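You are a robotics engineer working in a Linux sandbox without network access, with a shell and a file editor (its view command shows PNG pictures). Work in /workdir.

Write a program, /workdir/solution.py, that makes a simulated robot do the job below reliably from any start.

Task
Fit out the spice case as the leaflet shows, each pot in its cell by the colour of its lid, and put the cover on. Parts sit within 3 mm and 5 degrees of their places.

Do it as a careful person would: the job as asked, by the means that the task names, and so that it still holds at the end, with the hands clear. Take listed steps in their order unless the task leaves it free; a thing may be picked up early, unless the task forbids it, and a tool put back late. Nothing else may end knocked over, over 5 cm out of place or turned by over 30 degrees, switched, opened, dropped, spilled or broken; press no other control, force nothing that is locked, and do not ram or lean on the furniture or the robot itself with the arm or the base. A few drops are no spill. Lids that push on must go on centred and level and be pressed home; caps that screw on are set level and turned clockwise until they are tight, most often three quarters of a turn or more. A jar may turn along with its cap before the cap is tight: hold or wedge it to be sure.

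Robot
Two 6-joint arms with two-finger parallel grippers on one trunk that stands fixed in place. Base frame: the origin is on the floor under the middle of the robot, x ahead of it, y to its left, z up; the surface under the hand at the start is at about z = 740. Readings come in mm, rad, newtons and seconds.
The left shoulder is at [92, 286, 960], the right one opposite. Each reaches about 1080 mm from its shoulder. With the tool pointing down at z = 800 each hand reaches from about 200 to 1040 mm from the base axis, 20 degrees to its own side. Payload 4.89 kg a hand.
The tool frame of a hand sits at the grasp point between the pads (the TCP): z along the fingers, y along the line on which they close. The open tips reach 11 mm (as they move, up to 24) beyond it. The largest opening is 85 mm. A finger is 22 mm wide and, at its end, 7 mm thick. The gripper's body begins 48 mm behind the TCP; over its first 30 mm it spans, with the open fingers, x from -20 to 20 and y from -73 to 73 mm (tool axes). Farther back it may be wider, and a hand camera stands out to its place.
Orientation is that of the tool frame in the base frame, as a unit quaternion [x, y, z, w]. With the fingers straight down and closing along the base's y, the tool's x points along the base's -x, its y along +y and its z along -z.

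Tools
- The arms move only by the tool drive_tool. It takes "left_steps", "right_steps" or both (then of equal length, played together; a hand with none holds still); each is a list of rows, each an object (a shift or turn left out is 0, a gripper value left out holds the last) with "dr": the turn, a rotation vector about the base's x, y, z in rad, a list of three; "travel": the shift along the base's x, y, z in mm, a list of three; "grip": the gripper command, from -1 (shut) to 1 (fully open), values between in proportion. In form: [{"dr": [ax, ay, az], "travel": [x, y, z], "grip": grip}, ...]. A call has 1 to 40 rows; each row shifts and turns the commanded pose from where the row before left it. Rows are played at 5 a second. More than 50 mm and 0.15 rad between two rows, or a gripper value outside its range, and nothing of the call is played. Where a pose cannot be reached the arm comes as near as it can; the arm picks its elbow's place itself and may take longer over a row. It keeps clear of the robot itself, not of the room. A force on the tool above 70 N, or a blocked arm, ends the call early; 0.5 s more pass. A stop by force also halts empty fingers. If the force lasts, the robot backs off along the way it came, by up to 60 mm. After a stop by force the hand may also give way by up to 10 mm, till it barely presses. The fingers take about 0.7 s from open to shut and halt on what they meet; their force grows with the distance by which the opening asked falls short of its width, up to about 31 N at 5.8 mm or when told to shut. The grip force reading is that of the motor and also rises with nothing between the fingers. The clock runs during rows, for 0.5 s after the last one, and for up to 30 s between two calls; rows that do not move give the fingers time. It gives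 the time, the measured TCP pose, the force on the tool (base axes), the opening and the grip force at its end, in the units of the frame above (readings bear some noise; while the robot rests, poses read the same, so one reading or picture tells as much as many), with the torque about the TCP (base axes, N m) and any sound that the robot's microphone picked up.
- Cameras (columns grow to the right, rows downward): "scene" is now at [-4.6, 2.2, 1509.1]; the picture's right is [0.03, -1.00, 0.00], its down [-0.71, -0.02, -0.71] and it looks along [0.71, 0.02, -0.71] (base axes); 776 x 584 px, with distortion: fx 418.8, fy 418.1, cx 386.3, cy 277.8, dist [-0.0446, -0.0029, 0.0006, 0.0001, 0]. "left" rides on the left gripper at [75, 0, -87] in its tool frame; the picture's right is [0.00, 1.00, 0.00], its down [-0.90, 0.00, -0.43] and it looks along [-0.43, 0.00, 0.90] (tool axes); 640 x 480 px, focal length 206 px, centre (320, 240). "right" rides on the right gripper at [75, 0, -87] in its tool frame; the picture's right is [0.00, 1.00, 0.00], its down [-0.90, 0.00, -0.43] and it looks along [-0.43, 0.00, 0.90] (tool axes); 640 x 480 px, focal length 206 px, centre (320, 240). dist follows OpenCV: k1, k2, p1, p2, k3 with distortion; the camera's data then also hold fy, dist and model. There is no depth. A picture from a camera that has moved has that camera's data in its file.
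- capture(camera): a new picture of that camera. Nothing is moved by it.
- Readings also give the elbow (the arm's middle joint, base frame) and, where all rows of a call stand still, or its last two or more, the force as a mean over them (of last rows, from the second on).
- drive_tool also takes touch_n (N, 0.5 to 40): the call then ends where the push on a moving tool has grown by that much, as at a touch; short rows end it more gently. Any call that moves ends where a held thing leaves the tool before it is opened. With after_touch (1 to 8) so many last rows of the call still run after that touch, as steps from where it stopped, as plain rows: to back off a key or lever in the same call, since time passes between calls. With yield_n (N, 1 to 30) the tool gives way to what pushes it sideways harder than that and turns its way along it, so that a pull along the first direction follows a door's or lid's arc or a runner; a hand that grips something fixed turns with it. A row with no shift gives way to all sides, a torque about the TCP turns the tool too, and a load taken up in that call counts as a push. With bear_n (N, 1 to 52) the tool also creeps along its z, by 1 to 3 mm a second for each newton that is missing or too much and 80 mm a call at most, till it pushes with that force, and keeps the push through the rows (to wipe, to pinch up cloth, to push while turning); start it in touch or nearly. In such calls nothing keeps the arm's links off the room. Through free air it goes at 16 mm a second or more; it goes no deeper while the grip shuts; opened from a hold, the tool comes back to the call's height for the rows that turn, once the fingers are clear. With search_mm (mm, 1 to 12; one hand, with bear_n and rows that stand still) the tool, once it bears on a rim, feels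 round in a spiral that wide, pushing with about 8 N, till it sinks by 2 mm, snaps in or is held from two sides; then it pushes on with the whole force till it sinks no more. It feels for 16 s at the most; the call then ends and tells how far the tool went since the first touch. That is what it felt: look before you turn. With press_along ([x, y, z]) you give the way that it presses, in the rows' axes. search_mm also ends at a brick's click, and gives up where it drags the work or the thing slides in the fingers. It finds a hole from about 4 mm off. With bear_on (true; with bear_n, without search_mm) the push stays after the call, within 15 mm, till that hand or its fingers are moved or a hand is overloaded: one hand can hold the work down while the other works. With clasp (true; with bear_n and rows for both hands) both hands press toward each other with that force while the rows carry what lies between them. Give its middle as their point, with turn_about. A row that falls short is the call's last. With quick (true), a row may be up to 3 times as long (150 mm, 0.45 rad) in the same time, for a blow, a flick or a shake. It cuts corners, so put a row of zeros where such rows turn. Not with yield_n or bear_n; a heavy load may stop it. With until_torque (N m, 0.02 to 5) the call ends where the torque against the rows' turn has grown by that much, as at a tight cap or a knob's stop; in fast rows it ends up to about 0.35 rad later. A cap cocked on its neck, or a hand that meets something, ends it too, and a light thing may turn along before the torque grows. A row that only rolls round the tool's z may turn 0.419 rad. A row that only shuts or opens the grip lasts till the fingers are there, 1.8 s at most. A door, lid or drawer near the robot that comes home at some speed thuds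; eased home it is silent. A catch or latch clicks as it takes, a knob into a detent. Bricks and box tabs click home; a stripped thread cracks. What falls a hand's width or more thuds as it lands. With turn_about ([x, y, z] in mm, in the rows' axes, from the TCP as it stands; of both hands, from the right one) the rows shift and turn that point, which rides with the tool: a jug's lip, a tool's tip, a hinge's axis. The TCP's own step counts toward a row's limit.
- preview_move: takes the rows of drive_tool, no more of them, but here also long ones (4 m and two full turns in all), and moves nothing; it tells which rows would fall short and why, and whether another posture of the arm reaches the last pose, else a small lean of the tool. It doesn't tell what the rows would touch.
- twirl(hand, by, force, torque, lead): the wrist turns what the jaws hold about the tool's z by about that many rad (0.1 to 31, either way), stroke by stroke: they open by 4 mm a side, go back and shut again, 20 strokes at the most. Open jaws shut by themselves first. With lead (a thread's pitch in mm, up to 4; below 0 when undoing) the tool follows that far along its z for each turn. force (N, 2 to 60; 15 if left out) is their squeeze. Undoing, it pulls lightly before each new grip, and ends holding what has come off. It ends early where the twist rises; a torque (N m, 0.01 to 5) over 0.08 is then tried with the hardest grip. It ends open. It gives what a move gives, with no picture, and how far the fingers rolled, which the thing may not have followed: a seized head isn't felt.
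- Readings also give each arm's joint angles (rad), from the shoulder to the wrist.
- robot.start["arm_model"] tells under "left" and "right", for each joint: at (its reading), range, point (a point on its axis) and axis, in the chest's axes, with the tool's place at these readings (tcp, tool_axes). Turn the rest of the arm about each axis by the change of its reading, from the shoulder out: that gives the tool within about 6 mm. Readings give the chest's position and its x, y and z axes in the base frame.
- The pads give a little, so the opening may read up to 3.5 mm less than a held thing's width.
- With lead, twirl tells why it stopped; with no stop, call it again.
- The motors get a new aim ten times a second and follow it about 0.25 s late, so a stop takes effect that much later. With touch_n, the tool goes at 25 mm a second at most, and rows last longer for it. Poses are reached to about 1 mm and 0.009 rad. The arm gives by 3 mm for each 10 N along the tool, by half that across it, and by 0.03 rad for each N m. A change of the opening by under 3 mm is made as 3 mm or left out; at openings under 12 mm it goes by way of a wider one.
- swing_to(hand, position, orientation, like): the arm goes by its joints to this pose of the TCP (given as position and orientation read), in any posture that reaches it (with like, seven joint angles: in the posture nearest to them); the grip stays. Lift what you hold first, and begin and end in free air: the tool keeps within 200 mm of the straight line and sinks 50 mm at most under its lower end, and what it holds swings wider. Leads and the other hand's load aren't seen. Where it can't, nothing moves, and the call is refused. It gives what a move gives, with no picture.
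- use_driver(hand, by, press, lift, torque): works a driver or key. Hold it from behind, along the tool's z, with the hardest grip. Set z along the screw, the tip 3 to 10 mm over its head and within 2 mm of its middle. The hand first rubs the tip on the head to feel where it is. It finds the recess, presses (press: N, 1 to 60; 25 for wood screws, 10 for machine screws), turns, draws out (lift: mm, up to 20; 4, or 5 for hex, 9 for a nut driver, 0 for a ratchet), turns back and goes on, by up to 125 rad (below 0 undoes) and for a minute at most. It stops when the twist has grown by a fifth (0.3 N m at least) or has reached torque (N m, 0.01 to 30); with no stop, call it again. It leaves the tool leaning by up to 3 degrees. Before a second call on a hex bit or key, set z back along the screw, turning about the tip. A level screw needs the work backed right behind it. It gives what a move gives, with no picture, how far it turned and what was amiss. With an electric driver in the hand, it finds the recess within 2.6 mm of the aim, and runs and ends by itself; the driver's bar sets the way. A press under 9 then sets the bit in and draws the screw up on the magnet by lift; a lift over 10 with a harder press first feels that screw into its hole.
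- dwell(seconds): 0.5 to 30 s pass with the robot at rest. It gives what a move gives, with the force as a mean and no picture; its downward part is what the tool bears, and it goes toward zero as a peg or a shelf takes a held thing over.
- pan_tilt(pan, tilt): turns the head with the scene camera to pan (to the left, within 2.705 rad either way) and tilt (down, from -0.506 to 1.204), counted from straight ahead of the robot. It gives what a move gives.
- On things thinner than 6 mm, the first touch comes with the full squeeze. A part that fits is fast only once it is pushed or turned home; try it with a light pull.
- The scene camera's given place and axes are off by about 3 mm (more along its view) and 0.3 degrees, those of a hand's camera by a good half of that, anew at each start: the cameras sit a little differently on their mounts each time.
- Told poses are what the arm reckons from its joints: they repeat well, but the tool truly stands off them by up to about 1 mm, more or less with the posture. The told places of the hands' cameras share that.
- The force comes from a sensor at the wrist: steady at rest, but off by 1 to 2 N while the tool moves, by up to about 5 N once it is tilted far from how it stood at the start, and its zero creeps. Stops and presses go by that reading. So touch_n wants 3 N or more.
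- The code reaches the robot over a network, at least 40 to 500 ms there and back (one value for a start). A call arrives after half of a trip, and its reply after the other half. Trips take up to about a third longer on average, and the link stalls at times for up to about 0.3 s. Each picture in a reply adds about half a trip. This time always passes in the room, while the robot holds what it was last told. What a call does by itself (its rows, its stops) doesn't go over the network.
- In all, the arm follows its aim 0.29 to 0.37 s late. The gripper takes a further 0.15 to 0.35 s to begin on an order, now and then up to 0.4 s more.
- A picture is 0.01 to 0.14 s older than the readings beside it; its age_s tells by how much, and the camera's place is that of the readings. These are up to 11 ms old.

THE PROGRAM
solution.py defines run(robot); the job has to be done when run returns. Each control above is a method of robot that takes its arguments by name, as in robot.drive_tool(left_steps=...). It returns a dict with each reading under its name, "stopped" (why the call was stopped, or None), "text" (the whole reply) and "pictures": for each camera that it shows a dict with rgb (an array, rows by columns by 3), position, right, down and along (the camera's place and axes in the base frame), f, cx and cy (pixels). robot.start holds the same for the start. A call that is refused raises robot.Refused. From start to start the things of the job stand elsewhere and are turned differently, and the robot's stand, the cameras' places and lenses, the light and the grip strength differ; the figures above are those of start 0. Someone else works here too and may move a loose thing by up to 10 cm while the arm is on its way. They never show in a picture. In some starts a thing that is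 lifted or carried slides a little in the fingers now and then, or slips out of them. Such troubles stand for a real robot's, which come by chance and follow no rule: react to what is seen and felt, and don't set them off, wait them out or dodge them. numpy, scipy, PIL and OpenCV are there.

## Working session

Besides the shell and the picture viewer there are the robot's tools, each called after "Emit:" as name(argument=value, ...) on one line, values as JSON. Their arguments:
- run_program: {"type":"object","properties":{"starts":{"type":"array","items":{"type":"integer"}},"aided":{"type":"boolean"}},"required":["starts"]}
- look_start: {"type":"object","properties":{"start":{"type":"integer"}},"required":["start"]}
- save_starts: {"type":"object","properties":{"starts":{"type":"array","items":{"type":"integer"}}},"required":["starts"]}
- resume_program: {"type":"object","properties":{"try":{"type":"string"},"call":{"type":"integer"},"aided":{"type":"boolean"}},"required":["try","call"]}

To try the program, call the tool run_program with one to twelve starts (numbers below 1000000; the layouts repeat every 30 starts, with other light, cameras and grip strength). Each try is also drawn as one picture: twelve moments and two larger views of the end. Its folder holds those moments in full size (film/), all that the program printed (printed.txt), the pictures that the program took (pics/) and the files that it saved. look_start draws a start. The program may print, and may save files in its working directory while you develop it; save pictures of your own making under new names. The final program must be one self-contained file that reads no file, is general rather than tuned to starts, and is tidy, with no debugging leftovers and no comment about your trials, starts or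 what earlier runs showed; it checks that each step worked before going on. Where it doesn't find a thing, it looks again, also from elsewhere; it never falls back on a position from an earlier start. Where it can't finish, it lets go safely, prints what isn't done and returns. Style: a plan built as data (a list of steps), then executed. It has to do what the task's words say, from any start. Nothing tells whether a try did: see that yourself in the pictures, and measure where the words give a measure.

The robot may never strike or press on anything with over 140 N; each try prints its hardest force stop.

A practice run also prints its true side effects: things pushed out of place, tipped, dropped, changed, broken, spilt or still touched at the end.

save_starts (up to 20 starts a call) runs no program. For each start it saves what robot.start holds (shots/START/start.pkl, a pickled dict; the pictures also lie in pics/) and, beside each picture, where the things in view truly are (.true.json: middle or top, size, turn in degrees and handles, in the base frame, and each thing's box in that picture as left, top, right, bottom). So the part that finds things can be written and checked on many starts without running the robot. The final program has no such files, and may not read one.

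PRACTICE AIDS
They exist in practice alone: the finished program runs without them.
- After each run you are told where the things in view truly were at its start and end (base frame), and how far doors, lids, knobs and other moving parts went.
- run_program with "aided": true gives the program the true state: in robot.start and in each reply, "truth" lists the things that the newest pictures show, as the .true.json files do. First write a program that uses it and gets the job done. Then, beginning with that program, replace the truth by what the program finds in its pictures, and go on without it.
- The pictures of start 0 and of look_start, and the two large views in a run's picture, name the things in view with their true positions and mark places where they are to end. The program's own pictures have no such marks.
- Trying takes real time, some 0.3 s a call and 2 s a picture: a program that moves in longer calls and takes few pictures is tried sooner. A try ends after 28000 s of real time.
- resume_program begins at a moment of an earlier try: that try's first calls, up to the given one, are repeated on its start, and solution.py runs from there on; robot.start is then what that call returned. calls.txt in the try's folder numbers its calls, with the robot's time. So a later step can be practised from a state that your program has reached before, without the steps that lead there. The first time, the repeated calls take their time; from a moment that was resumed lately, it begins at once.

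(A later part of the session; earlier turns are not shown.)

```bash
cd /workdir && wc -l src/*.py debug.py util.py && cat src/1_parts.py src/2_vision.py
```

```text
  316 src/1_parts.py
  287 src/2_vision.py
  154 src/3_arm.py
  470 src/4_job.py
   96 debug.py
   55 util.py
 1378 total
"""Fit out the spice case: dividers, pots by lid colour, vanilla tube, cover.

Every part has a small solid model.  Parts are found by matching that model in the pictures,
and are measured again in the hand, together with the case, before they are felt into place.
Lengths are in mm, angles in degrees, poses are 4 x 4 matrices in the base frame.
"""
from dataclasses import dataclass
from itertools import product

import cv2
import numpy as np
from numpy.linalg import inv, norm
from scipy.spatial.transform import Rotation


# ---------------------------------------------------------------- geometry

def pose(x=0.0, y=0.0, z=0.0, yaw=0.0, pitch=0.0, roll=0.0):
    matrix = np.eye(4)
    matrix[:3, :3] = Rotation.from_euler("ZYX", [yaw, pitch, roll], degrees=True).as_matrix()
    matrix[:3, 3] = x, y, z
    return matrix


def apply(matrix, points):
    return np.asarray(points, float) @ matrix[:3, :3].T + matrix[:3, 3]


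def shifted(matrix, x=0.0, y=0.0, z=0.0):
    moved = matrix.copy()
    moved[:3, 3] += x, y, z
    return moved


def nudge(step, pivot=(0, 0, 0)):
    """The motion given by three shifts and a rotation vector (rad) about a pivot."""
    matrix = np.eye(4)
    matrix[:3, :3] = Rotation.from_rotvec(step[3:6]).as_matrix()
    matrix[:3, 3] = step[:3] + np.asarray(pivot) - matrix[:3, :3] @ pivot
    return matrix


def wrap(angle, period=360.0):
    return (angle + period / 2) % period - period / 2


def yaw_of(matrix):
    return np.degrees(np.arctan2(matrix[1, 0], matrix[0, 0]))


def slant_of(matrix):
    return np.degrees(np.arccos(np.clip(matrix[2, 2], -1, 1)))


def turn_between(start, end):
    return Rotation.from_matrix(end[:3, :3] @ start[:3, :3].T).as_rotvec()


def apart(one, other):
    """The level distance between two poses."""
    return norm(one[:2, 3] - other[:2, 3])


def unit(vectors):
    return vectors / np.maximum(norm(vectors, axis=-1, keepdims=True), 1e-9)


def ramp(value, low, high):
    return np.clip((value - low) / (high - low), 0, 1)


class Solid:
    """A box or, with an axis, the cylinder inscribed in that box."""

    def __init__(self, x, y, z, axis=None):
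        low, high = np.sort(np.array([x, y, z], float)).T
        self.middle, self.half, self.axis = (low + high) / 2, (high - low) / 2, axis
        self.across = [i for i in range(3) if i != axis]

    def entry(self, eye, rays, grow=0.0):
        """The multiple of each ray at which it enters the solid; infinite where it misses."""
        start, half = eye - self.middle, self.half + grow
        rays = np.where(np.abs(rays) < 1e-9, 1e-9, rays)
        first, second = (-half - start) / rays, (half - start) / rays
        near, far = np.minimum(first, second).max(1), np.maximum(first, second).min(1)
        if self.axis is not None:
            origin, flat, radius = start[self.across], rays[:, self.across], half[self.across[0]]
            a, b = (flat ** 2).sum(1), flat @ origin
            root = np.sqrt(np.maximum(b * b - a * (origin @ origin - radius ** 2), 0))
            near, far = np.maximum(near, (-b - root) / a), np.minimum(far, (-b + root) / a)
        return np.where((near < far) & (far > 0), near, np.inf)

    def distance(self, points):
        """How far points lie outside the solid; negative inside."""
        beyond = np.abs(points - self.middle) - self.half
        if self.axis is not None:
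            radial = norm((points - self.middle)[..., self.across], axis=-1)
            beyond = np.stack([radial - self.half[self.across[0]], beyond[..., self.axis]], -1)
        return norm(np.maximum(beyond, 0), axis=-1) + np.minimum(beyond.max(-1), 0)

    def edges(self, eye, spacing, top_only):
        """Rows of point, tangent and outward direction along the outline as seen from the eye."""
        axes, runs = np.eye(3), []

        def line(offset, along, outward):
            count = max(3, int(2 * self.half[along] / spacing))
            steps = np.linspace(-1, 1, count + 2)[1:-1, None] * self.half[along]
            points = self.middle + offset + steps * axes[along]
            runs.append(np.hstack(np.broadcast_arrays(points, axes[along], outward)))

        if self.axis is None:
            for (i, j), a, b in product(((0, 1), (0, 2), (1, 2)), (-1, 1), (-1, 1)):
                one, other = a * axes[i], b * axes[j]
                offset = (one + other) * self.half
                sight = eye - self.middle - offset
                if top_only and other[2] > 0 and sight[2] > 0:
                    line(offset, 3 - i - j, one)
                elif not top_only and (sight @ one > 0) != (sight @ other > 0):
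                    line(offset, 3 - i - j, one + other)
            return np.vstack(runs + [np.empty((0, 9))])

        (u, v), radius = axes[self.across], self.half[self.across[0]]
        angles = np.arange(0, 2 * np.pi, spacing / radius)[:, None]
        radial = np.cos(angles) * u + np.sin(angles) * v
        for cap in (axes[self.axis], -axes[self.axis]):
            points = self.middle + cap * self.half + radius * radial
            rim = np.hstack([points, np.cross(cap, radial), radial + cap])
            runs.append(rim[((eye - points) @ cap > 0) != (((eye - points) * radial).sum(1) > 0)])
        sight = (eye - self.middle)[self.across]
        if norm(sight) > 1.5 * radius:
            for side in (-1, 1):
                angle = np.arctan2(sight[1], sight[0]) + side * np.arccos(radius / norm(sight))
                outward = np.cos(angle) * u + np.sin(angle) * v
                line(radius * outward, self.axis, outward)
        return np.vstack(runs)


def block(length, width, z, x=0.0, y=0.0):
    return Solid((x - length / 2, x + length / 2), (y - width / 2, y + width / 2), z)


def disc(radius, z):
    return Solid((-radius, radius), (-radius, radius), z, axis=2)


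def walls(length, width, thickness, z):
    return [wall for side in (-0.5, 0.5) for wall in (
        block(length, thickness, z, y=side * (width - thickness)),
        block(thickness, width, z, x=side * (length - thickness)))]


def between_slots(half, slots):
    """The stretches of a board of this half length that its 9 mm slots leave standing."""
    ends = [-half] + [slot + side for slot in sorted(slots) for side in (-4.5, 4.5)] + [half]
    return list(zip(ends[::2], ends[1::2]))


# ---------------------------------------------------------------- colours
# All of these take pictures whose channels are divided by those of the table top.

def redness(rgb):
    return (rgb[..., 0] - rgb[..., 1]) / (rgb[..., 0] + 0.15)


def dark_wood(rgb):
    return ramp(redness(rgb), 0.08, 0.18) * ramp(rgb[..., 0], 1.1, 0.85)


def light_wood(rgb):
    yellowish = ramp(rgb[..., 2] - rgb[..., 1], 0.12, 0.04)
    return ramp(redness(rgb), 0.07, 0.15) * ramp(rgb[..., 0], 0.7, 1.45) * yellowish


def bare_table(rgb, tolerance=0.14):
    tint = np.abs(rgb[..., ::2] / (rgb[..., 1:2] + 1e-3) - 1).max(-1)
    return ramp(tint, tolerance, tolerance / 2) * ramp(rgb[..., 1], 0.4, 0.55)


def silver(rgb):
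    neutral = np.minimum(rgb[..., 0], rgb[..., 2]) / (rgb[..., 1] + 1e-3) - 1
    return ramp(neutral, 0.02, 0.08) * ramp(rgb[..., 1], 0.55, 0.9)


def vanilla(rgb):
    return ramp(rgb[..., 1], 0.9, 0.55) * ramp(rgb[..., 2] - rgb[..., 1], -0.06, 0.02)


def dark_tone(rgb):
    return rgb[..., 0] - 2 * rgb[..., 1]


def light_tone(rgb):
    return 2 * rgb[..., 0] - rgb[..., 1]


def silver_tone(rgb):
    return 2 * rgb[..., 2] + rgb[..., 0] - 2.7 * rgb[..., 1]


def behind_glass(rgb):
    return ramp(dark_tone(rgb), -1.2, -0.6)


LID_COLOURS = {
    "red": (1.13, 0.30, 0.25), "orange": (1.45, 0.75, 0.36), "yellow": (1.47, 1.15, 0.32),
    "green": (0.45, 0.79, 0.50), "teal": (0.37, 0.81, 0.97), "blue": (0.28, 0.52, 1.13),
    "purple": (0.66, 0.40, 0.98), "pink": (1.45, 0.86, 1.18), "brown": (0.74, 0.46, 0.33),
    "black": (0.27, 0.25, 0.30), "grey": (0.83, 0.77, 0.93), "white": (1.45, 1.30, 1.50),
}


def lid_mismatch(rgb, colour, shade=0.1):
    """How unlike a lid's colour a pixel is, in standard deviations; shade and glare count little."""
    mean = np.array(LID_COLOURS[colour])
    spread = ((0.04 + 0.1 * mean.std()) ** 2 * np.eye(3) + shade ** 2 * np.outer(mean, mean)
              + 0.08 ** 2)
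    whiten = np.linalg.cholesky(inv(spread))
    return norm((rgb - mean.astype(np.float32)) @ whiten.astype(np.float32), axis=-1)


# ---------------------------------------------------------------- the parts
# A part's frame lies in the middle of its foot, with x along its length and z up.

TABLE = 740.0
FLOOR, RIM, LINER = 8.0, 36.0, 44.0           # heights of the case's floor, outer wall and liner
LONG_SLOTS, SHORT_SLOTS = (47.5, -5.5, -58.5), (-53.0, 0.0, 53.0)
CELL_ROWS, CELL_COLUMNS = (74.0, 21.0, -32.0), (-79.5, -26.5, 26.5, 79.5)
TUBE_ROW, CRADLE = -79.5, 38.0
RACK, REST = 18.0, 12.0                       # how high racks and rest hold dividers and tube


@dataclass(eq=False)
class Patch:
    """An area that stands out from its surroundings, seen in a level plane at some height."""
    likeness: object
    solids: list
    height: float


@dataclass(eq=False)
class Shape:
    kind: str
    solids: list                # what is opaque and in the way
    outline: list               # the solids whose edges are measured
    tone: object                # falls on crossing those edges outward
    patches: list               # what it is first found by
    period: float               # the turn after which it looks the same; 0 if it is round
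    top_only: bool = False
    spacing: float = 3.0
    levels: tuple = (0,)        # the heights over the table at which it may wait


def case_shape():
    outer = walls(228, 217, 8, (0, RIM))
    liner = [block(212, 4, (0, LINER), y=-98.5)]
    liner += [Solid(x, (96.5, 100.5), (0, LINER)) for x in between_slots(106, SHORT_SLOTS)]
    liner += [Solid((102 * side, 106 * side), y, (0, LINER))
              for side in (-1, 1) for y in between_slots(100.5, LONG_SLOTS)]
    solids = outer + liner + [block(228, 217, (0, FLOOR))]
    patches = [Patch(dark_wood, solids, RIM), Patch(dark_wood, outer + liner, RIM)]
    return Shape("case", solids, outer + liner, dark_tone, patches, 180)


def long_divider_shape():
    teeth = [Solid(x, (-4, 4), (0, 36)) for x in between_slots(105.5, SHORT_SLOTS)]
    return Shape("long divider", teeth + [block(211, 8, (0, 18))], teeth, light_tone,
                 [Patch(light_wood, teeth, 36)], 180, top_only=True, spacing=2, levels=(RACK, 0))


def short_divider_shape():
    board = [block(162.5, 8, (0, 36))]
    solids = [block(162.5, 8, (18, 36)), Solid((-72.75, 81.25), (-4, 4), (0, 36))]
    return Shape("short divider", solids, board, light_tone, [Patch(light_wood, board, 36)], 180,
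                 top_only=True, spacing=2, levels=(RACK, 0))


def pot_shape(colour):
    lid = [disc(20.8, (46, 65.6))]
    top = Patch(lambda rgb: ramp(lid_mismatch(rgb, colour), 3.5, 1.5), lid, 65)
    return Shape("pot", lid + [disc(19, (0, 46))], lid,
                 lambda rgb: -0.08 * lid_mismatch(rgb, colour, 0.2), [top], 0, spacing=1.5)


def tube_shape():
    def stretch(x, radius=12):
        return Solid(x, (-radius, radius), (12 - radius, 12 + radius), axis=0)

    caps = [stretch((-97, -82)), stretch((82, 97))]
    patches = [Patch(silver, caps, 12), Patch(vanilla, [stretch((-80, 80), 9)], 12)]
    return Shape("tube", [stretch((-97, 97))], caps, silver_tone, patches, 180, spacing=1.5,
                 levels=(REST, 0))


def cover_shape():
    frame, knob = walls(222, 211, 4, (0, 12)), [disc(13.6, (57, 73.5))]
    patches = [Patch(behind_glass, frame, 6), Patch(dark_wood, knob, 70)]
    return Shape("cover", frame + knob + [disc(9, (48, 57))], frame + knob, dark_tone, patches, 180)


@dataclass(eq=False)
class Thing:
    name: str
    shape: Shape
    pose: np.ndarray = None     # None while its place is not known
    fitted: bool = False        # it sits in the case
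    headed: bool = False        # it is known which of its ends is which

    def entry(self, eye, rays, grow=0.0, solids=None):
        local, rays = apply(inv(self.pose), eye), rays @ self.pose[:3, :3]
        return np.min([solid.entry(local, rays, grow) for solid in solids or self.shape.solids], 0)

    def distance(self, points):
        local = apply(inv(self.pose), points)
        return np.min([solid.distance(local) for solid in self.shape.solids], 0)


# ---------------------------------------------------------------- seeing

# How far a pose may give in a fit: mm along, then rad about, the thing's own axes.
ON_TABLE = (30, 30, 0.5, 1e-4, 1e-4, 0.2)
MOUNT_PLAY = (1.5, 1.5, 2.5, 0.003, 0.003, 0.003)

# The right half of the gripper in its own camera's picture, at openings of 8 and 85 mm.
GRIPPER_SHUT = np.array([(0, 368), (14, 368), (12, 305), (5, 290), (5, 248), (26, 248), (42, 290),
                         (84, 294), (300, 440), (300, 480), (0, 480)])
GRIPPER_OPEN = np.array([(0, 364), (76, 364), (84, 335), (66, 290), (68, 260), (96, 260),
                         (146, 316), (208, 322), (320, 440), (320, 480), (0, 480)])


class View:
    """A picture, evened out by the colour of the table, with the camera that took it."""

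    def __init__(self, picture, table, mount, opening=None):
        self.told = np.eye(4)
        self.told[:3] = np.array([picture[k] for k in ("right", "down", "along", "position")]).T
        self.mount = mount
        self.focal = np.array([picture["f"], picture.get("fy", picture["f"])])
        self.centre = np.array([picture["cx"], picture["cy"]])
        self.distortion = picture.get("dist")
        rgb = np.asarray(picture["rgb"], np.float32)
        self.clear = np.ones(rgb.shape[:2], np.float32)
        if opening is not None:
            share = (opening - 8) / 77
            half = GRIPPER_SHUT + (GRIPPER_OPEN - GRIPPER_SHUT) * (share, share ** 3)
            for side in (-1, 1):
                cv2.fillPoly(self.clear, [np.int32(half * (side, 1) + (self.centre[0], 0))], 0)
        self.rgb = rgb / self.table_colour(rgb, table)

    def table_colour(self, rgb, table):
        rows, columns = (5 * index for index in np.nonzero(self.clear[::5, ::5]))
        flat = (np.column_stack([columns, rows]) - self.centre) / self.focal
        rays = np.column_stack([flat, np.ones(len(flat))]) @ self.camera[:3, :3].T
        spots = self.eye + rays * (TABLE - self.eye[2]) / np.minimum(rays[:, 2:], -1e-3)
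        pixels = rgb[rows, columns] + 1
        green = 1 - (pixels[:, 0] + pixels[:, 2]) / (2 * pixels[:, 1])
        bare = ((table.distance(spots) < 0) & (green > 0.06) & (green < 0.26)
                & (pixels[:, 1] > 70) & (pixels[:, 0] < 1.08 * pixels[:, 1]))
        return np.median(pixels[bare] if bare.sum() > 50 else pixels, 0)

    @property
    def camera(self):
        return self.told @ nudge(self.mount)

    @property
    def eye(self):
        return self.camera[:3, 3]

    def project(self, points):
        local = apply(inv(self.camera), points)
        flat = np.clip(local[..., :2] / np.maximum(local[..., 2:], 1e-3), -1.8, 1.8)
        if self.distortion is not None:
            k1, k2, p1, p2, k3 = self.distortion
            r2 = np.minimum((flat ** 2).sum(-1, keepdims=True), 2.0)
            skew = 2 * (flat @ np.array([p2, p1]))[..., None]
            flat = flat * (1 + k1 * r2 + k2 * r2 ** 2 + k3 * r2 ** 3 + skew) + r2 * (p2, p1)
        return flat * self.focal + self.centre

    @staticmethod
    def sample(image, pixels):
        return cv2.remap(image, np.float32(pixels), None, cv2.INTER_LINEAR)

    def shows(self, points):
        return self.sample(self.clear, self.project(points)[None])[0] > 0.99

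    def colours(self, points):
        return self.sample(self.rgb, self.project(points)[None])[0]

    def level(self, grid, z):
        """The picture thrown onto a level plane, and where that plane is in sight."""
        pixels = self.project(np.dstack([grid, np.full(grid.shape[:2], z)]))
        return self.sample(self.rgb, pixels), np.float32(self.sample(self.clear, pixels) > 0.99)


def square_grid(centre, half, step):
    line = np.arange(-int(half / step), int(half / step) + 1) * step
    return np.dstack(np.meshgrid(line + centre[0], line + centre[1]))


def stencils(patch, half, step):
    """Masks of a patch and of a band round it."""
    grid = square_grid((0, 0), half, step)
    gap = np.min([solid.distance(np.dstack([grid, np.full(grid.shape[:2], solid.middle[2])]))
                  for solid in patch.solids], 0)
    return np.float32(ramp(gap, step / 2, -step / 2)), np.float32((gap > 1) & (gap < 8))


def search(views, shape, z, centre, radius, yaws=None, step=1.5, count=1):
    """The poses at height z near a centre where a shape's patches stand out best, with scores."""
    half = 10 + max(norm(np.abs(solid.middle[:2]) + solid.half[:2]) for solid in shape.solids)
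    grid = square_grid(centre, radius + half, step)
    layers = []
    for patch in shape.patches:
        planes = [view.level(grid, z + patch.height) for view in views]
        layers.append((sum(np.float32(patch.likeness(rgb)) * seen for rgb, seen in planes),
                       sum(seen for _, seen in planes), stencils(patch, half, step)))
    margin, enough = int(half / step), 0.7 if len(views) == 1 else 2.0
    inner = grid[margin:-margin, margin:-margin]
    best, best_yaw = np.full(inner.shape[:2], -1.0), np.zeros(inner.shape[:2])
    for yaw in np.arange(0, shape.period or 1, 2.0) if yaws is None else yaws:
        turn, score = cv2.getRotationMatrix2D((margin, margin), -float(yaw), 1), 0
        for likeness, seen, masks in layers:
            for sign, mask in zip((1, -1), masks):
                mask = cv2.warpAffine(mask, turn, mask.shape) / mask.sum()
                share = np.maximum(cv2.matchTemplate(seen, mask, cv2.TM_CCORR), enough)
                score = score + sign * cv2.matchTemplate(likeness, mask, cv2.TM_CCORR) / share
        best_yaw[score > best] = yaw
        best = np.maximum(best, score)
    best[norm(inner - np.asarray(centre)[:2], axis=-1) > radius] = -1
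    found = []
    for _ in range(count):
        peak = np.unravel_index(best.argmax(), best.shape)
        place = pose(*inner[peak], z, best_yaw[peak])
        found.append((best[peak] / len(layers), place))
        local = np.abs((inner - inner[peak]) @ place[:2, :2])
        best[(local[..., 0] < 0.7 * half) & (local[..., 1] < 20)] = -1
    return found


def visible_edges(view, thing, others):
    """Points on a thing's outline that the camera can see, with their tangents and normals."""
    shape, eye, turn = thing.shape, view.eye, thing.pose[:3, :3].T
    local_eye = apply(inv(thing.pose), eye)
    rows = np.vstack([s.edges(local_eye, shape.spacing, shape.top_only) for s in shape.outline])
    points, tangents = apply(thing.pose, rows[:, :3]), rows[:, 3:6] @ turn
    if not len(points):
        return points, points, points
    rays = points - eye
    normals = unit(np.cross(rays, tangents))
    normals *= np.sign((normals * (rows[:, 6:] @ turn)).sum(1))[:, None]
    beside = rays + normals * norm(rays, axis=1, keepdims=True) / view.focal[0]
    keep = view.shows(points) & view.shows(points + 4 * (beside - rays))
    keep &= thing.entry(eye, rays, -0.3) > 1
    if not shape.top_only:
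        for ray in (0.8 * rays + 0.2 * beside, 2 * beside - rays):
            keep &= np.isinf(thing.entry(eye, ray, solids=shape.outline))
        if shape.kind == "case":
            keep &= np.isinf(thing.entry(eye, beside))
    for other in others:
        if other is not thing and other.pose is not None and keep.any():
            keep[keep] = other.entry(eye, rays[keep], 1.5) > 0.98
    return points[keep], tangents[keep], normals[keep]


def measure_edges(view, thing, others, reach):
    """For each outline point: the pixels that a mm of its motion makes across the edge, the
    pixels by which the pictured edge lies outside it, and how distinct that edge is."""
    points, tangents, normals = visible_edges(view, thing, others)
    if not len(points):
        return points, points, np.zeros(0), np.zeros(0)
    pixels = view.project(points)
    along = unit(view.project(points + 0.1 * tangents) - pixels)
    across = along[:, ::-1] * (1, -1)
    gain = ((view.project(points + 0.1 * normals) - pixels) * across).sum(1) / 0.1
    across *= np.sign(gain)[:, None]
    steps = np.arange(-reach - 1.5, reach + 1.6, 0.5)
    lines = pixels[:, None] + steps[:, None] * across[:, None]
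    rgb = np.mean([view.sample(view.rgb, lines + k * along[:, None]) for k in (-1, 0, 1)], 0)
    tone = thing.shape.tone(rgb)
    fall = (tone[:, :-4] + tone[:, 1:-3] - tone[:, 3:-1] - tone[:, 4:]) / 2
    before, here, after, steps = fall[:, :-2], fall[:, 1:-1], fall[:, 2:], steps[3:-3]
    peaks = np.where((here >= before) & (here > after), np.maximum(here, 0), 0)
    pick = np.arange(len(points)), (peaks * np.exp(-0.7 * (steps / reach) ** 2)).argmax(1)
    bend = np.minimum((before + after - 2 * here)[pick], -1e-6)
    offsets = steps[pick[1]] + 0.5 * np.clip((before - after)[pick] / (2 * bend), -0.5, 0.5)
    return points, normals * np.abs(gain)[:, None], offsets, ramp(peaks[pick], 0.03, 0.1)


def motion_rows(frame, pivot, points, gains):
    """How edges move in the picture with shifts along, and turns about, a frame's axes."""
    levers = np.cross(points - apply(frame, pivot), gains)
    return np.hstack([gains @ frame[:3, :3], levers @ frame[:3, :3]])


def fit(views, thing, others=(), play=ON_TABLE, reaches=(5, 3, 2, 2), pivot=(0, 0, 0),
        calibrate=False):
    """Move a thing's pose till its outline lies on the pictured edges; with calibrate, the mount
    that the views share moves too.  Returns the share of the outline that is borne out."""
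    start, mount = thing.pose, views[0].mount
    state = np.concatenate([np.zeros(6), mount, [0]])     # pose, mount, widening by blur
    spread = np.concatenate([play, MOUNT_PLAY, [0.15]])
    free = np.array([True] * 6 + [calibrate] * 6 + [True])
    support = 0.0
    for reach in reaches:
        rows, offsets, distinct = [], [], []
        for view in views:
            points, gains, offset, weight = measure_edges(view, thing, others, reach)
            rows.append(np.hstack([motion_rows(thing.pose, pivot, points, gains),
                                   -motion_rows(view.camera, (0, 0, 0), points, gains),
                                   np.ones((len(points), 1))]))
            offsets.append(offset)
            distinct.append(weight)
        rows = (np.vstack(rows) * spread)[:, free]
        offsets, distinct = np.concatenate(offsets), np.concatenate(distinct)
        if len(offsets) < 20:
            return 0.0
        misses = offsets
        for scale in (reach, reach / 2, reach / 4, reach / 4):
            weighted = rows.T * (0.7 * distinct / (1 + (misses / scale) ** 2))
            step = np.linalg.solve(weighted @ rows + np.eye(free.sum()),
                                   weighted @ offsets - (state / spread)[free])
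            misses = offsets - rows @ step
        state[free] += step * spread[free]
        thing.pose = start @ nudge(state[:6], pivot)
        mount[:] = state[6:12]
        support = np.mean(distinct * (np.abs(misses) < 1.0))
    return support


def table_top(centre, length, width, yaw):
    """The table top as a thing whose distance is negative on it."""
    shape = Shape("table", [block(length, width, (-1e4, 1e4))], [], None, [], 180)
    return Thing("table", shape, pose(centre[0], centre[1], TABLE, yaw))


def find_table(view, centre):
    grid = square_grid(centre, 900, 5)
    rgb, seen = view.level(grid, TABLE)
    bare = np.uint8(bare_table(cv2.blur(rgb, (3, 3)), 0.07) * seen > 0.5)
    bare = cv2.morphologyEx(bare, cv2.MORPH_OPEN, np.ones((4, 4), np.uint8))
    labels = cv2.connectedComponents(bare)[1]
    middle = labels[(np.abs(grid - centre) < (120, 450)).all(-1)]
    spots = grid[np.isin(labels, middle[middle > 0])]
    if len(spots) < 2000:
        return None
    middle, (length, width), yaw = cv2.minAreaRect(np.float32(spots))
    return table_top(middle, length, width, yaw)


def slot_darkness(views, case_pose):
    """How much darker the liner is where this pose of the case has its slots."""
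    slots = [((x, 96.5), (0, -1)) for x in SHORT_SLOTS]
    slots += [((102 * side, y), (-side, 0)) for y in LONG_SLOTS for side in (-1, 1)]
    votes = []
    for view, ((x, y), (nx, ny)), z in product(views, slots, (20, 26, 32)):
        sight = unit(apply(inv(case_pose), view.eye) - (x, y, z))
        points = apply(case_pose, [(x + k * ny, y + k * nx, z) for k in (-2, 0, 2, -9, -7, 7, 9)])
        if sight @ (nx, ny, 0) > 0.3 and sight[2] > 0.3 and view.shows(points).all():
            shade = np.log(view.colours(points)[:, 0] + 0.05)
            votes.append(min(shade[3:5].mean(), shade[5:].mean()) - shade[:3].mean())
    return np.mean(votes) if votes else 0.0


def step_evidence(view, divider, others):
    """Positive if a short divider's stepped end is where its pose has it, negative if opposite."""
    turned = Thing(divider.name, divider.shape, divider.pose @ pose(yaw=180))
    corner = list(product(np.arange(-81, -72), (-4, 4), np.arange(1, 18)))
    wood = []
    for stepped, whole in ((divider, turned), (turned, divider)):
        points = apply(stepped.pose, corner)
        rays = points - view.eye
        telling = (view.shows(points) & np.isinf(stepped.entry(view.eye, rays, 1))
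                   & np.isfinite(whole.entry(view.eye, rays, -1)))
        for other in others:
            if other is not divider and other.pose is not None:
                telling &= np.isinf(other.entry(view.eye, rays, 1, other.shape.outline))
        if telling.sum() < 8:
            return 0.0
        wood.append(np.mean(redness(view.colours(points[telling])) > 0.1))
    return wood[1] - wood[0]


def overlap(one, other):
    """Whether two things would have to share their room."""
    def spine(thing):
        return apply(thing.pose, [solid.middle + k * solid.half * (1, 0, 0)
                                  for solid in thing.shape.solids for k in (-0.7, 0, 0.7)])

    return min(one.distance(spine(other)).min(), other.distance(spine(one)).min()) < 8


def sightings(views, shape, centre, radius, count, others, step=1.5, yaws=None, levels=None):
    """Things of a shape that the views bear out near a centre, each with its merit."""
    found = []
    for z in levels or [TABLE + level for level in shape.levels]:
        for score, place in search(views, shape, z, centre, radius, yaws, step, count):
            if score > 0.12:
                thing = Thing(shape.kind, shape, place)
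                support = fit(views, thing, others, reaches=(3, 2, 2))
                if support > 0.4:
                    found.append((score * support, thing))
    return sorted(found, key=lambda pair: -pair[0])
```

```bash
cd /workdir && cat src/3_arm.py debug.py build.sh util.py
```

```text
# ---------------------------------------------------------------- moving
# A hand's frame is its tool frame turned upright: z points back up the fingers, x away from the
# camera, and the fingers close along y.

UPRIGHT = np.diag([-1.0, 1.0, -1.0, 1.0])
FAST, SLOW, CREEP = 45.0, 12.0, 3.0           # mm a row
CLEAR = TABLE + 86                            # whatever is carried passes above this
HOVER = TABLE + 125                           # the empty hand travels above this


class Trouble(Exception):
    """Something went wrong that a fresh look and another try may mend."""


def fingertip(opening):
    """How far the fingers reach beyond the grasp point."""
    return np.interp(opening, (24, 40, 60, 85), (24, 22.5, 19, 11))


def hand_points(opening):
    """Points on the outside of fingers, knuckles and camera."""
    tip, inner = -fingertip(opening), opening / 2
    profile = [(0, 0), (7, 0), (0, 15), (9, 15), (0, 37), (14, 37), (33, 45)]
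    points = [(x, side * (inner + y), tip + z)
              for (y, z), x, side in product(profile, (-11, 0, 11), (-1, 1))]
    return np.array(points + list(product((-95, -55), (-22, 22), (75, 105))))


class Arm:
    def __init__(self, robot, side, readings):
        self.robot, self.side, self.readings = robot, side, readings
        model = robot.start["arm_model"][side]
        joints, across = np.array(model["point"]), np.array(model["axis"][1])
        flat = joints - np.outer(joints @ across, across)
        self.shoulder = joints[0] + robot.start["chest position"]
        self.offset = (model["tcp"] - joints[0]) @ across
        self.length = norm(flat[3] - flat[1]) + norm(flat[4] - flat[3])
        self.wrist = (joints[6] - joints[5]) @ model["axis"][5]
        self.tool = (model["tcp"] - joints[5]) @ model["tool_axes"][2]
        self.home = pose(330, self.shoulder[1] * 1.2, TABLE + 260)
        self.aim = self.hand                  # the pose that the arm was last told
        self.mount = np.zeros(6)              # how its camera truly sits, against what is told
        self.held = self.grip = None          # the thing in the fingers, and its pose in the hand

    @property
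    def hand(self):
        tool = pose(*self.readings[self.side + "_position"])
        tool[:3, :3] = Rotation.from_quat(self.readings[self.side + "_orientation"]).as_matrix()
        return tool @ UPRIGHT

    @property
    def opening(self):
        return self.readings[self.side + "_grip_width"]

    @property
    def force(self):
        return np.array(self.readings[self.side + "_wrist_force"])

    @property
    def moment(self):
        return np.array(self.readings[self.side + "_moment"])

    def posture(self, hand):
        """The heading of the arm, the length that it has to spare, and the twist of its wrist."""
        x, y, z = hand[:3, 3] + self.tool * hand[:3, 2] - self.shoulder
        out = np.sqrt(max(x * x + y * y - self.offset ** 2, 1.0))
        heading = np.arctan2(y, x) - np.arctan2(self.offset, out)
        ahead = np.array([np.cos(heading), np.sin(heading), 0])
        link = unit(np.cross((-ahead[1], ahead[0], 0), hand[:3, 2]))
        spare = self.length - norm(out * ahead + (0, 0, z) - abs(self.wrist) * link)
        twist = np.arctan2(-link @ hand[:3, 1], link @ hand[:3, 0])
        return np.degrees(heading), spare, np.degrees(twist)

    def reaches(self, hand, margin=6.0):
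        _, spare, twist = self.posture(hand)
        return margin < spare < self.length - 160 and abs(twist) < 155

    def within_reach(self, hand, margin=2.0):
        """The pose, drawn toward the shoulder as far as is needed to reach it."""
        for _ in range(8):
            lack = margin - self.posture(hand)[1]
            if lack > 0:
                hand = shifted(hand, *lack * unit(self.shoulder[:2] - hand[:2, 3]))
        return hand

    def path(self, start, end, pace):
        """Poses along a straight move that turns the wrist the way its joint allows."""
        def numbers(hand):
            yaw, pitch, roll = Rotation.from_matrix(hand[:3, :3]).as_euler("ZYX", degrees=True)
            heading = self.posture(hand)[0]
            return np.array([*hand[:3, 3], heading + wrap(yaw - heading), pitch, roll])

        first, last = numbers(start), numbers(end)
        count = int(max(norm((last - first)[:3]) / pace, norm((last - first)[3:]) / 7)) + 1
        return [self.within_reach(pose(*row)) for row in np.linspace(first, last, count + 1)[1:]]

    def drive(self, rows, **options):
        try:
            reply = self.robot.drive_tool(**{self.side + "_steps": rows}, **options)
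        except self.robot.Refused as refusal:
            raise Trouble(f"the {self.side} arm refused a move: {refusal}") from refusal
        self.readings.update(reply)
        if self.held:
            self.held.pose = self.hand @ self.grip
        return reply["stopped"]

    def move(self, *waypoints, pace=FAST, opening=None, touch=None, settle=0):
        """Go through the waypoints.  With touch (N), return whether a touch ended the move."""
        poses = [self.aim]
        for waypoint in waypoints:
            poses += self.path(poses[-1], waypoint, pace)
        poses += poses[-1:] * settle
        rows = [{"travel": (end - start)[:3, 3].tolist(), "dr": turn_between(start, end).tolist()}
                for start, end in zip(poses, poses[1:])]
        if opening is not None:
            rows[0]["grip"] = opening / 42.5 - 1
        stopped = None
        while rows and not stopped:
            stopped = self.drive(rows[:40], **({"touch_n": touch} if touch else {}))
            del rows[:40]
        self.aim = self.stopping_place(poses) if stopped else poses[-1]
        astray = norm((self.hand - self.aim)[:3, 3])
        touched = bool(stopped and touch and "as was asked" in stopped)
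        if astray > 4 and not touched:
            self.aim = self.hand
        if (stopped or astray > 8) and not touched:
            raise Trouble(stopped or f"the {self.side} arm fell short of its aim")
        return touched

    def stopping_place(self, poses):
        """The pose on a path that lies nearest to the hand."""
        here, nearest = self.hand, []
        for start, end in zip(poses, poses[1:]):
            step = np.concatenate([(end - start)[:3, 3], 100 * turn_between(start, end)])
            gone = np.concatenate([(here - start)[:3, 3], 100 * turn_between(start, here)])
            step *= np.clip(gone @ step / max(step @ step, 1e-9), 0, 1)
            place = nudge(step / (1, 1, 1, 100, 100, 100), start[:3, 3]) @ start
            nearest.append((norm(gone - step), place))
        return min(nearest, key=lambda pair: pair[0])[1]

    def set_opening(self, opening):
        self.drive([{"grip": min(opening, 85) / 42.5 - 1}])

    def travel(self, target, opening=None):
        """Take the empty hand to a pose, over everything on the table."""
        if self.aim[2, 3] < HOVER - 15:
            self.move(shifted(self.aim, z=HOVER - self.aim[2, 3]), pace=2 * SLOW)
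        self.move(self.within_reach(target), opening=opening, settle=2)

    def park(self):
        if norm((self.aim - self.home)[:3, 3]) > 20:
            self.travel(self.home)




# ======== development logging, not part of the program
import pickle as _pk, time as _tm
np.set_printoptions(precision=2, suppress=True, linewidth=200)
def _p(T):
    if T is None: return 'None'
    e=Rotation.from_matrix(T[:3,:3]).as_euler('ZYX',degrees=True)
    return '(%.2f %.2f %.2f | %.2f %.1f %.1f)'%(*T[:3,3],*e)
_S={'n':0,'pic':0,'clock':0,'log':[],'sup':0}
def _log(*a): print('[c%d p%d t%.0f]'%(_S['n'],_S['pic'],_S['clock']),*a,flush=True)
class _Rec:
    def __init__(s,r): s.r=r; s.start=r.start; s.Refused=r.Refused; _S['log'].append(('start',{},s.strip(r.start)))
    def strip(s,d):
        d=dict(d); d['pictures']={k:{a:b for a,b in v.items() if a!='rgb'} for k,v in d['pictures'].items()}; return d
    def __getattr__(s,n):
        def f(**kw):
            r=getattr(s.r,n)(**kw); _S['n']+=1; _S['pic']+=len(r['pictures']); _S['clock']=r.get('clock',_S['clock'])
            _S['log'].append((n,kw,s.strip(r)))
            extra=[l for l in r['text'].split('\n') if not l.startswith(('left','right','chest','head','clock','taken')) and 'as was asked' not in l]
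            if extra: _log('TEXT',extra)
            return r
        return f
def _wrap(owner,name,show):
    g=owner if isinstance(owner,dict) else None
    if not (name in g if g else hasattr(owner,name)): return
    f=g[name] if g else getattr(owner,name)
    def w(*a,**k):
        gen=show(*a,**k); next(gen)
        try: r=f(*a,**k)
        except Trouble as e:
            _log('  !',name,e,'sup %.2f'%_S['sup']); raise
        try: gen.send(r)
        except StopIteration: pass
        return r
    if g: g[name]=w
    else: setattr(owner,name,w)
def _on(owner):
    def d(f): _wrap(owner,f.__name__[1:],f)
    return d
@_on(globals())
def _fit(views,thing,*a,**k):
    r=yield; _S['sup']=r
    if 'hook' in _S: _S['hook'](views,thing,r)
@_on(globals())
def _sightings(*a,**k):
    r=yield; _S['merit']=[round(float(m),2) for m,_ in r]
    if len(a[0])>1: _S.setdefault('sv',{})[a[1]]=_S['merit']
@_on(globals())
def _slot_darkness(v,p):
    r=yield; _log('slots %.3f yaw %.0f sup %.2f'%(r,yaw_of(p),_S['sup']))
@_on(globals())
def _step_evidence(*a):
    r=yield; _log('  step evidence %.2f'%r)
@_on(Bench)
def _find_case(s,*a):
    _S['bench']=s
    yield; _log('case',_p(s.case.pose),'table',_p(s.table.pose),s.table.shape.solids[0].half[:2],'mounts',[(a.mount*[1,1,1,1e3,1e3,1e3]) for a in s.arms],s.head_mount[:3])
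@_on(Bench)
def _survey(s,*a):
    t=_tm.process_time(); yield; _log('survey cpu %.1f'%(_tm.process_time()-t))
    for p in s.parts:
        if not p.fitted: _log('   ',p.name,_p(p.pose),_S['sv'].get(p.shape))
@_on(Bench)
def _carry_out(s,step):
    _log('STEP',step.part,_p(step.place)); yield
@_on(Bench)
def _confirm(s,v,t):
    b=t.pose; yield; _log('  confirm',t.name,_p(t.pose),'moved',_p(inv(b)@t.pose),_S['merit'])
@_on(Bench)
def _pick_up(s,t,c):
    _log('  pick',c.arm.side,'cost %.1f'%c.cost,_p(c.pick),c.turn,c.seating); r=yield; _log('  picked',r,c.arm.opening,c.arm.readings[c.arm.side+'_grip_force'])
@_on(Bench)
def _measure_held(s,arm,*a):
    b=arm.grip; yield; _log('  held change',_p(inv(b)@arm.grip),'sup %.2f'%_S['sup'],arm.opening)
@_on(Bench)
def _track_case(s,*a):
    b=s.case.pose; r=yield; _log('  case change',_p(inv(b)@s.case.pose),'sup %.2f'%_S['sup'],r)
@_on(Bench)
def _line_up(s,arm,t):
    n=_S['n']; yield; _log('  lined',_S['n']-n,_p(inv(t)@arm.held.pose),arm.force,arm.moment)
@_on(Bench)
def _lower(s,arm,g,*a,**k):
    r=yield; _log('  lowered',a,_p(inv(g)@arm.held.pose),arm.force@g[:3,:3],arm.moment@g[:3,:3])
@_on(Bench)
def _set_down(s,arm,spot):
    _log('  set down',_p(spot)); yield
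@_on(Bench)
def _check_seat(s,v,t,place):
    r=yield; _log('  seat',t.name,r,_p(inv(s.case.pose@place)@t.pose),'sup %.2f'%_S['sup'])
_run=run
def run(robot):
    t=_tm.time()
    try: _run(_Rec(robot))
    finally:
        _pk.dump(_S['log'],open('calls.pkl','wb')); _log('END real %.0f cpu %.0f'%(_tm.time()-t,_tm.process_time())); print(' '*3000)
#!/bin/sh
cd /workdir; cat src/*.py > solution.py; [ "$1" = clean ] || cat debug.py >> solution.py; python3 -c "import runpy; runpy.run_path('solution.py')"
import numpy as np, cv2, pickle, json
def load(s): return pickle.load(open(f'/workdir/shots/{s}/start.pkl','rb'))
def project(c,P):
    P=np.asarray(P,float); d=P-np.asarray(c['position'])
    z=d@np.asarray(c['along']); x=d@np.asarray(c['right'])/z; y=d@np.asarray(c['down'])/z
    if c.get('dist') is not None:
        k1,k2,p1,p2,k3=c['dist']; r=x*x+y*y; k=1+k1*r+k2*r*r+k3*r**3
        x,y=x*k+2*p1*x*y+p2*(r+2*x*x), y*k+p1*(r+2*y*y)+2*p2*x*y
    return np.stack([c['cx']+c['f']*x,c['cy']+c.get('fy',c['f'])*y],-1)
def ortho(c,z,x0,x1,y0,y1,res):
    xs=np.arange(x1,x0,-res); ys=np.arange(y1,y0,-res)
    X,Y=np.meshgrid(xs,ys,indexing='ij')
    uv=project(c,np.stack([X,Y,np.full_like(X,z)],-1)).astype(np.float32)
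    return cv2.remap(c['rgb'],uv[...,0],uv[...,1],cv2.INTER_CUBIC)
def truth(s):
    seen={}
    for c in ('scene','left','right'):
        for t in json.load(open(f'/workdir/shots/{s}/pics/000_{c}.true.json'))['things']:
            seen[(t['name'],tuple(t.get('centre',[])))]=t
    return list(seen.values())
def save(p,im): cv2.imwrite(p,im[...,::-1] if im.ndim==3 else im)
def loadpic(p):
    c=json.load(open(p.replace('.png','.json')))
    c={k:(np.array(v) if isinstance(v,list) else v) for k,v in c.items()}
    c['rgb']=cv2.imread(p)[...,::-1].copy(); return c
def plane(c,o,u,v,u0,u1,v0,v1,k=6,gamma=0.65,grid=10):
    """rectify to plane o+a*u+b*v, a to the right, b up; tick marks"""
    A,Bv=np.meshgrid(np.arange(u0,u1,1/k),np.arange(v1,v0,-1/k))
    P=np.asarray(o,float)+A[...,None]*np.asarray(u)+Bv[...,None]*np.asarray(v)
    uv=project(c,P).astype(np.float32)
    im=cv2.remap(c['rgb'],uv[...,0],uv[...,1],cv2.INTER_CUBIC)
    im=(255*(im/255.)**gamma).astype(np.uint8)
    for a in range(int(np.ceil(u0/grid))*grid,int(u1),grid):
        for b in range(int(np.ceil(v0/grid))*grid,int(v1),grid):
            cv2.circle(im,(int((a-u0)*k),int((v1-b)*k)),1,(0,255,255),-1)
        if a%(2*grid)==0: cv2.putText(im,str(a),(int((a-u0)*k)-8,12),0,0.4,(0,0,255),1)
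    for b in range(int(np.ceil(v0/grid))*grid,int(v1),grid): cv2.putText(im,str(b),(0,int((v1-b)*k)+4),0,0.4,(0,0,255),1)
    return im
def ax(d): return np.array([np.cos(np.radians(d)),np.sin(np.radians(d)),0])
Z=np.array([0,0,1.])
def lib():
    import types,glob,sys
    m=types.ModuleType('sol'); sys.modules['sol']=m
    src=''.join(open(f).read() for f in sorted(glob.glob('/workdir/src/*.py')))
    open('/tmp/sol.py','w').write(src)
    exec(compile(src,'/tmp/sol.py','exec'),m.__dict__); return m
def draw(S,view,things,k=2,others=None,label=False):
    im=cv2.resize(np.clip(view.rgb*np.array([140,155,130]),0,255).astype(np.uint8),None,fx=k,fy=k,interpolation=cv2.INTER_CUBIC)
    for t in things:
        if t.pose is None: continue
        P,_,_=S.visible_edges(view,t,things if others is None else others)
        for p in (view.project(P)+0.5)*k-0.5:
            cv2.circle(im,(int(round(p[0])),int(round(p[1]))),0 if k<3 else 1,(255,0,255) if t.shape.kind!='pot' else (0,255,255),-1)
        if label and len(P): cv2.putText(im,t.name[:6],tuple(int(a) for a in view.project(P).mean(0)*k),0,0.35,(255,255,255),1)
    return im
```

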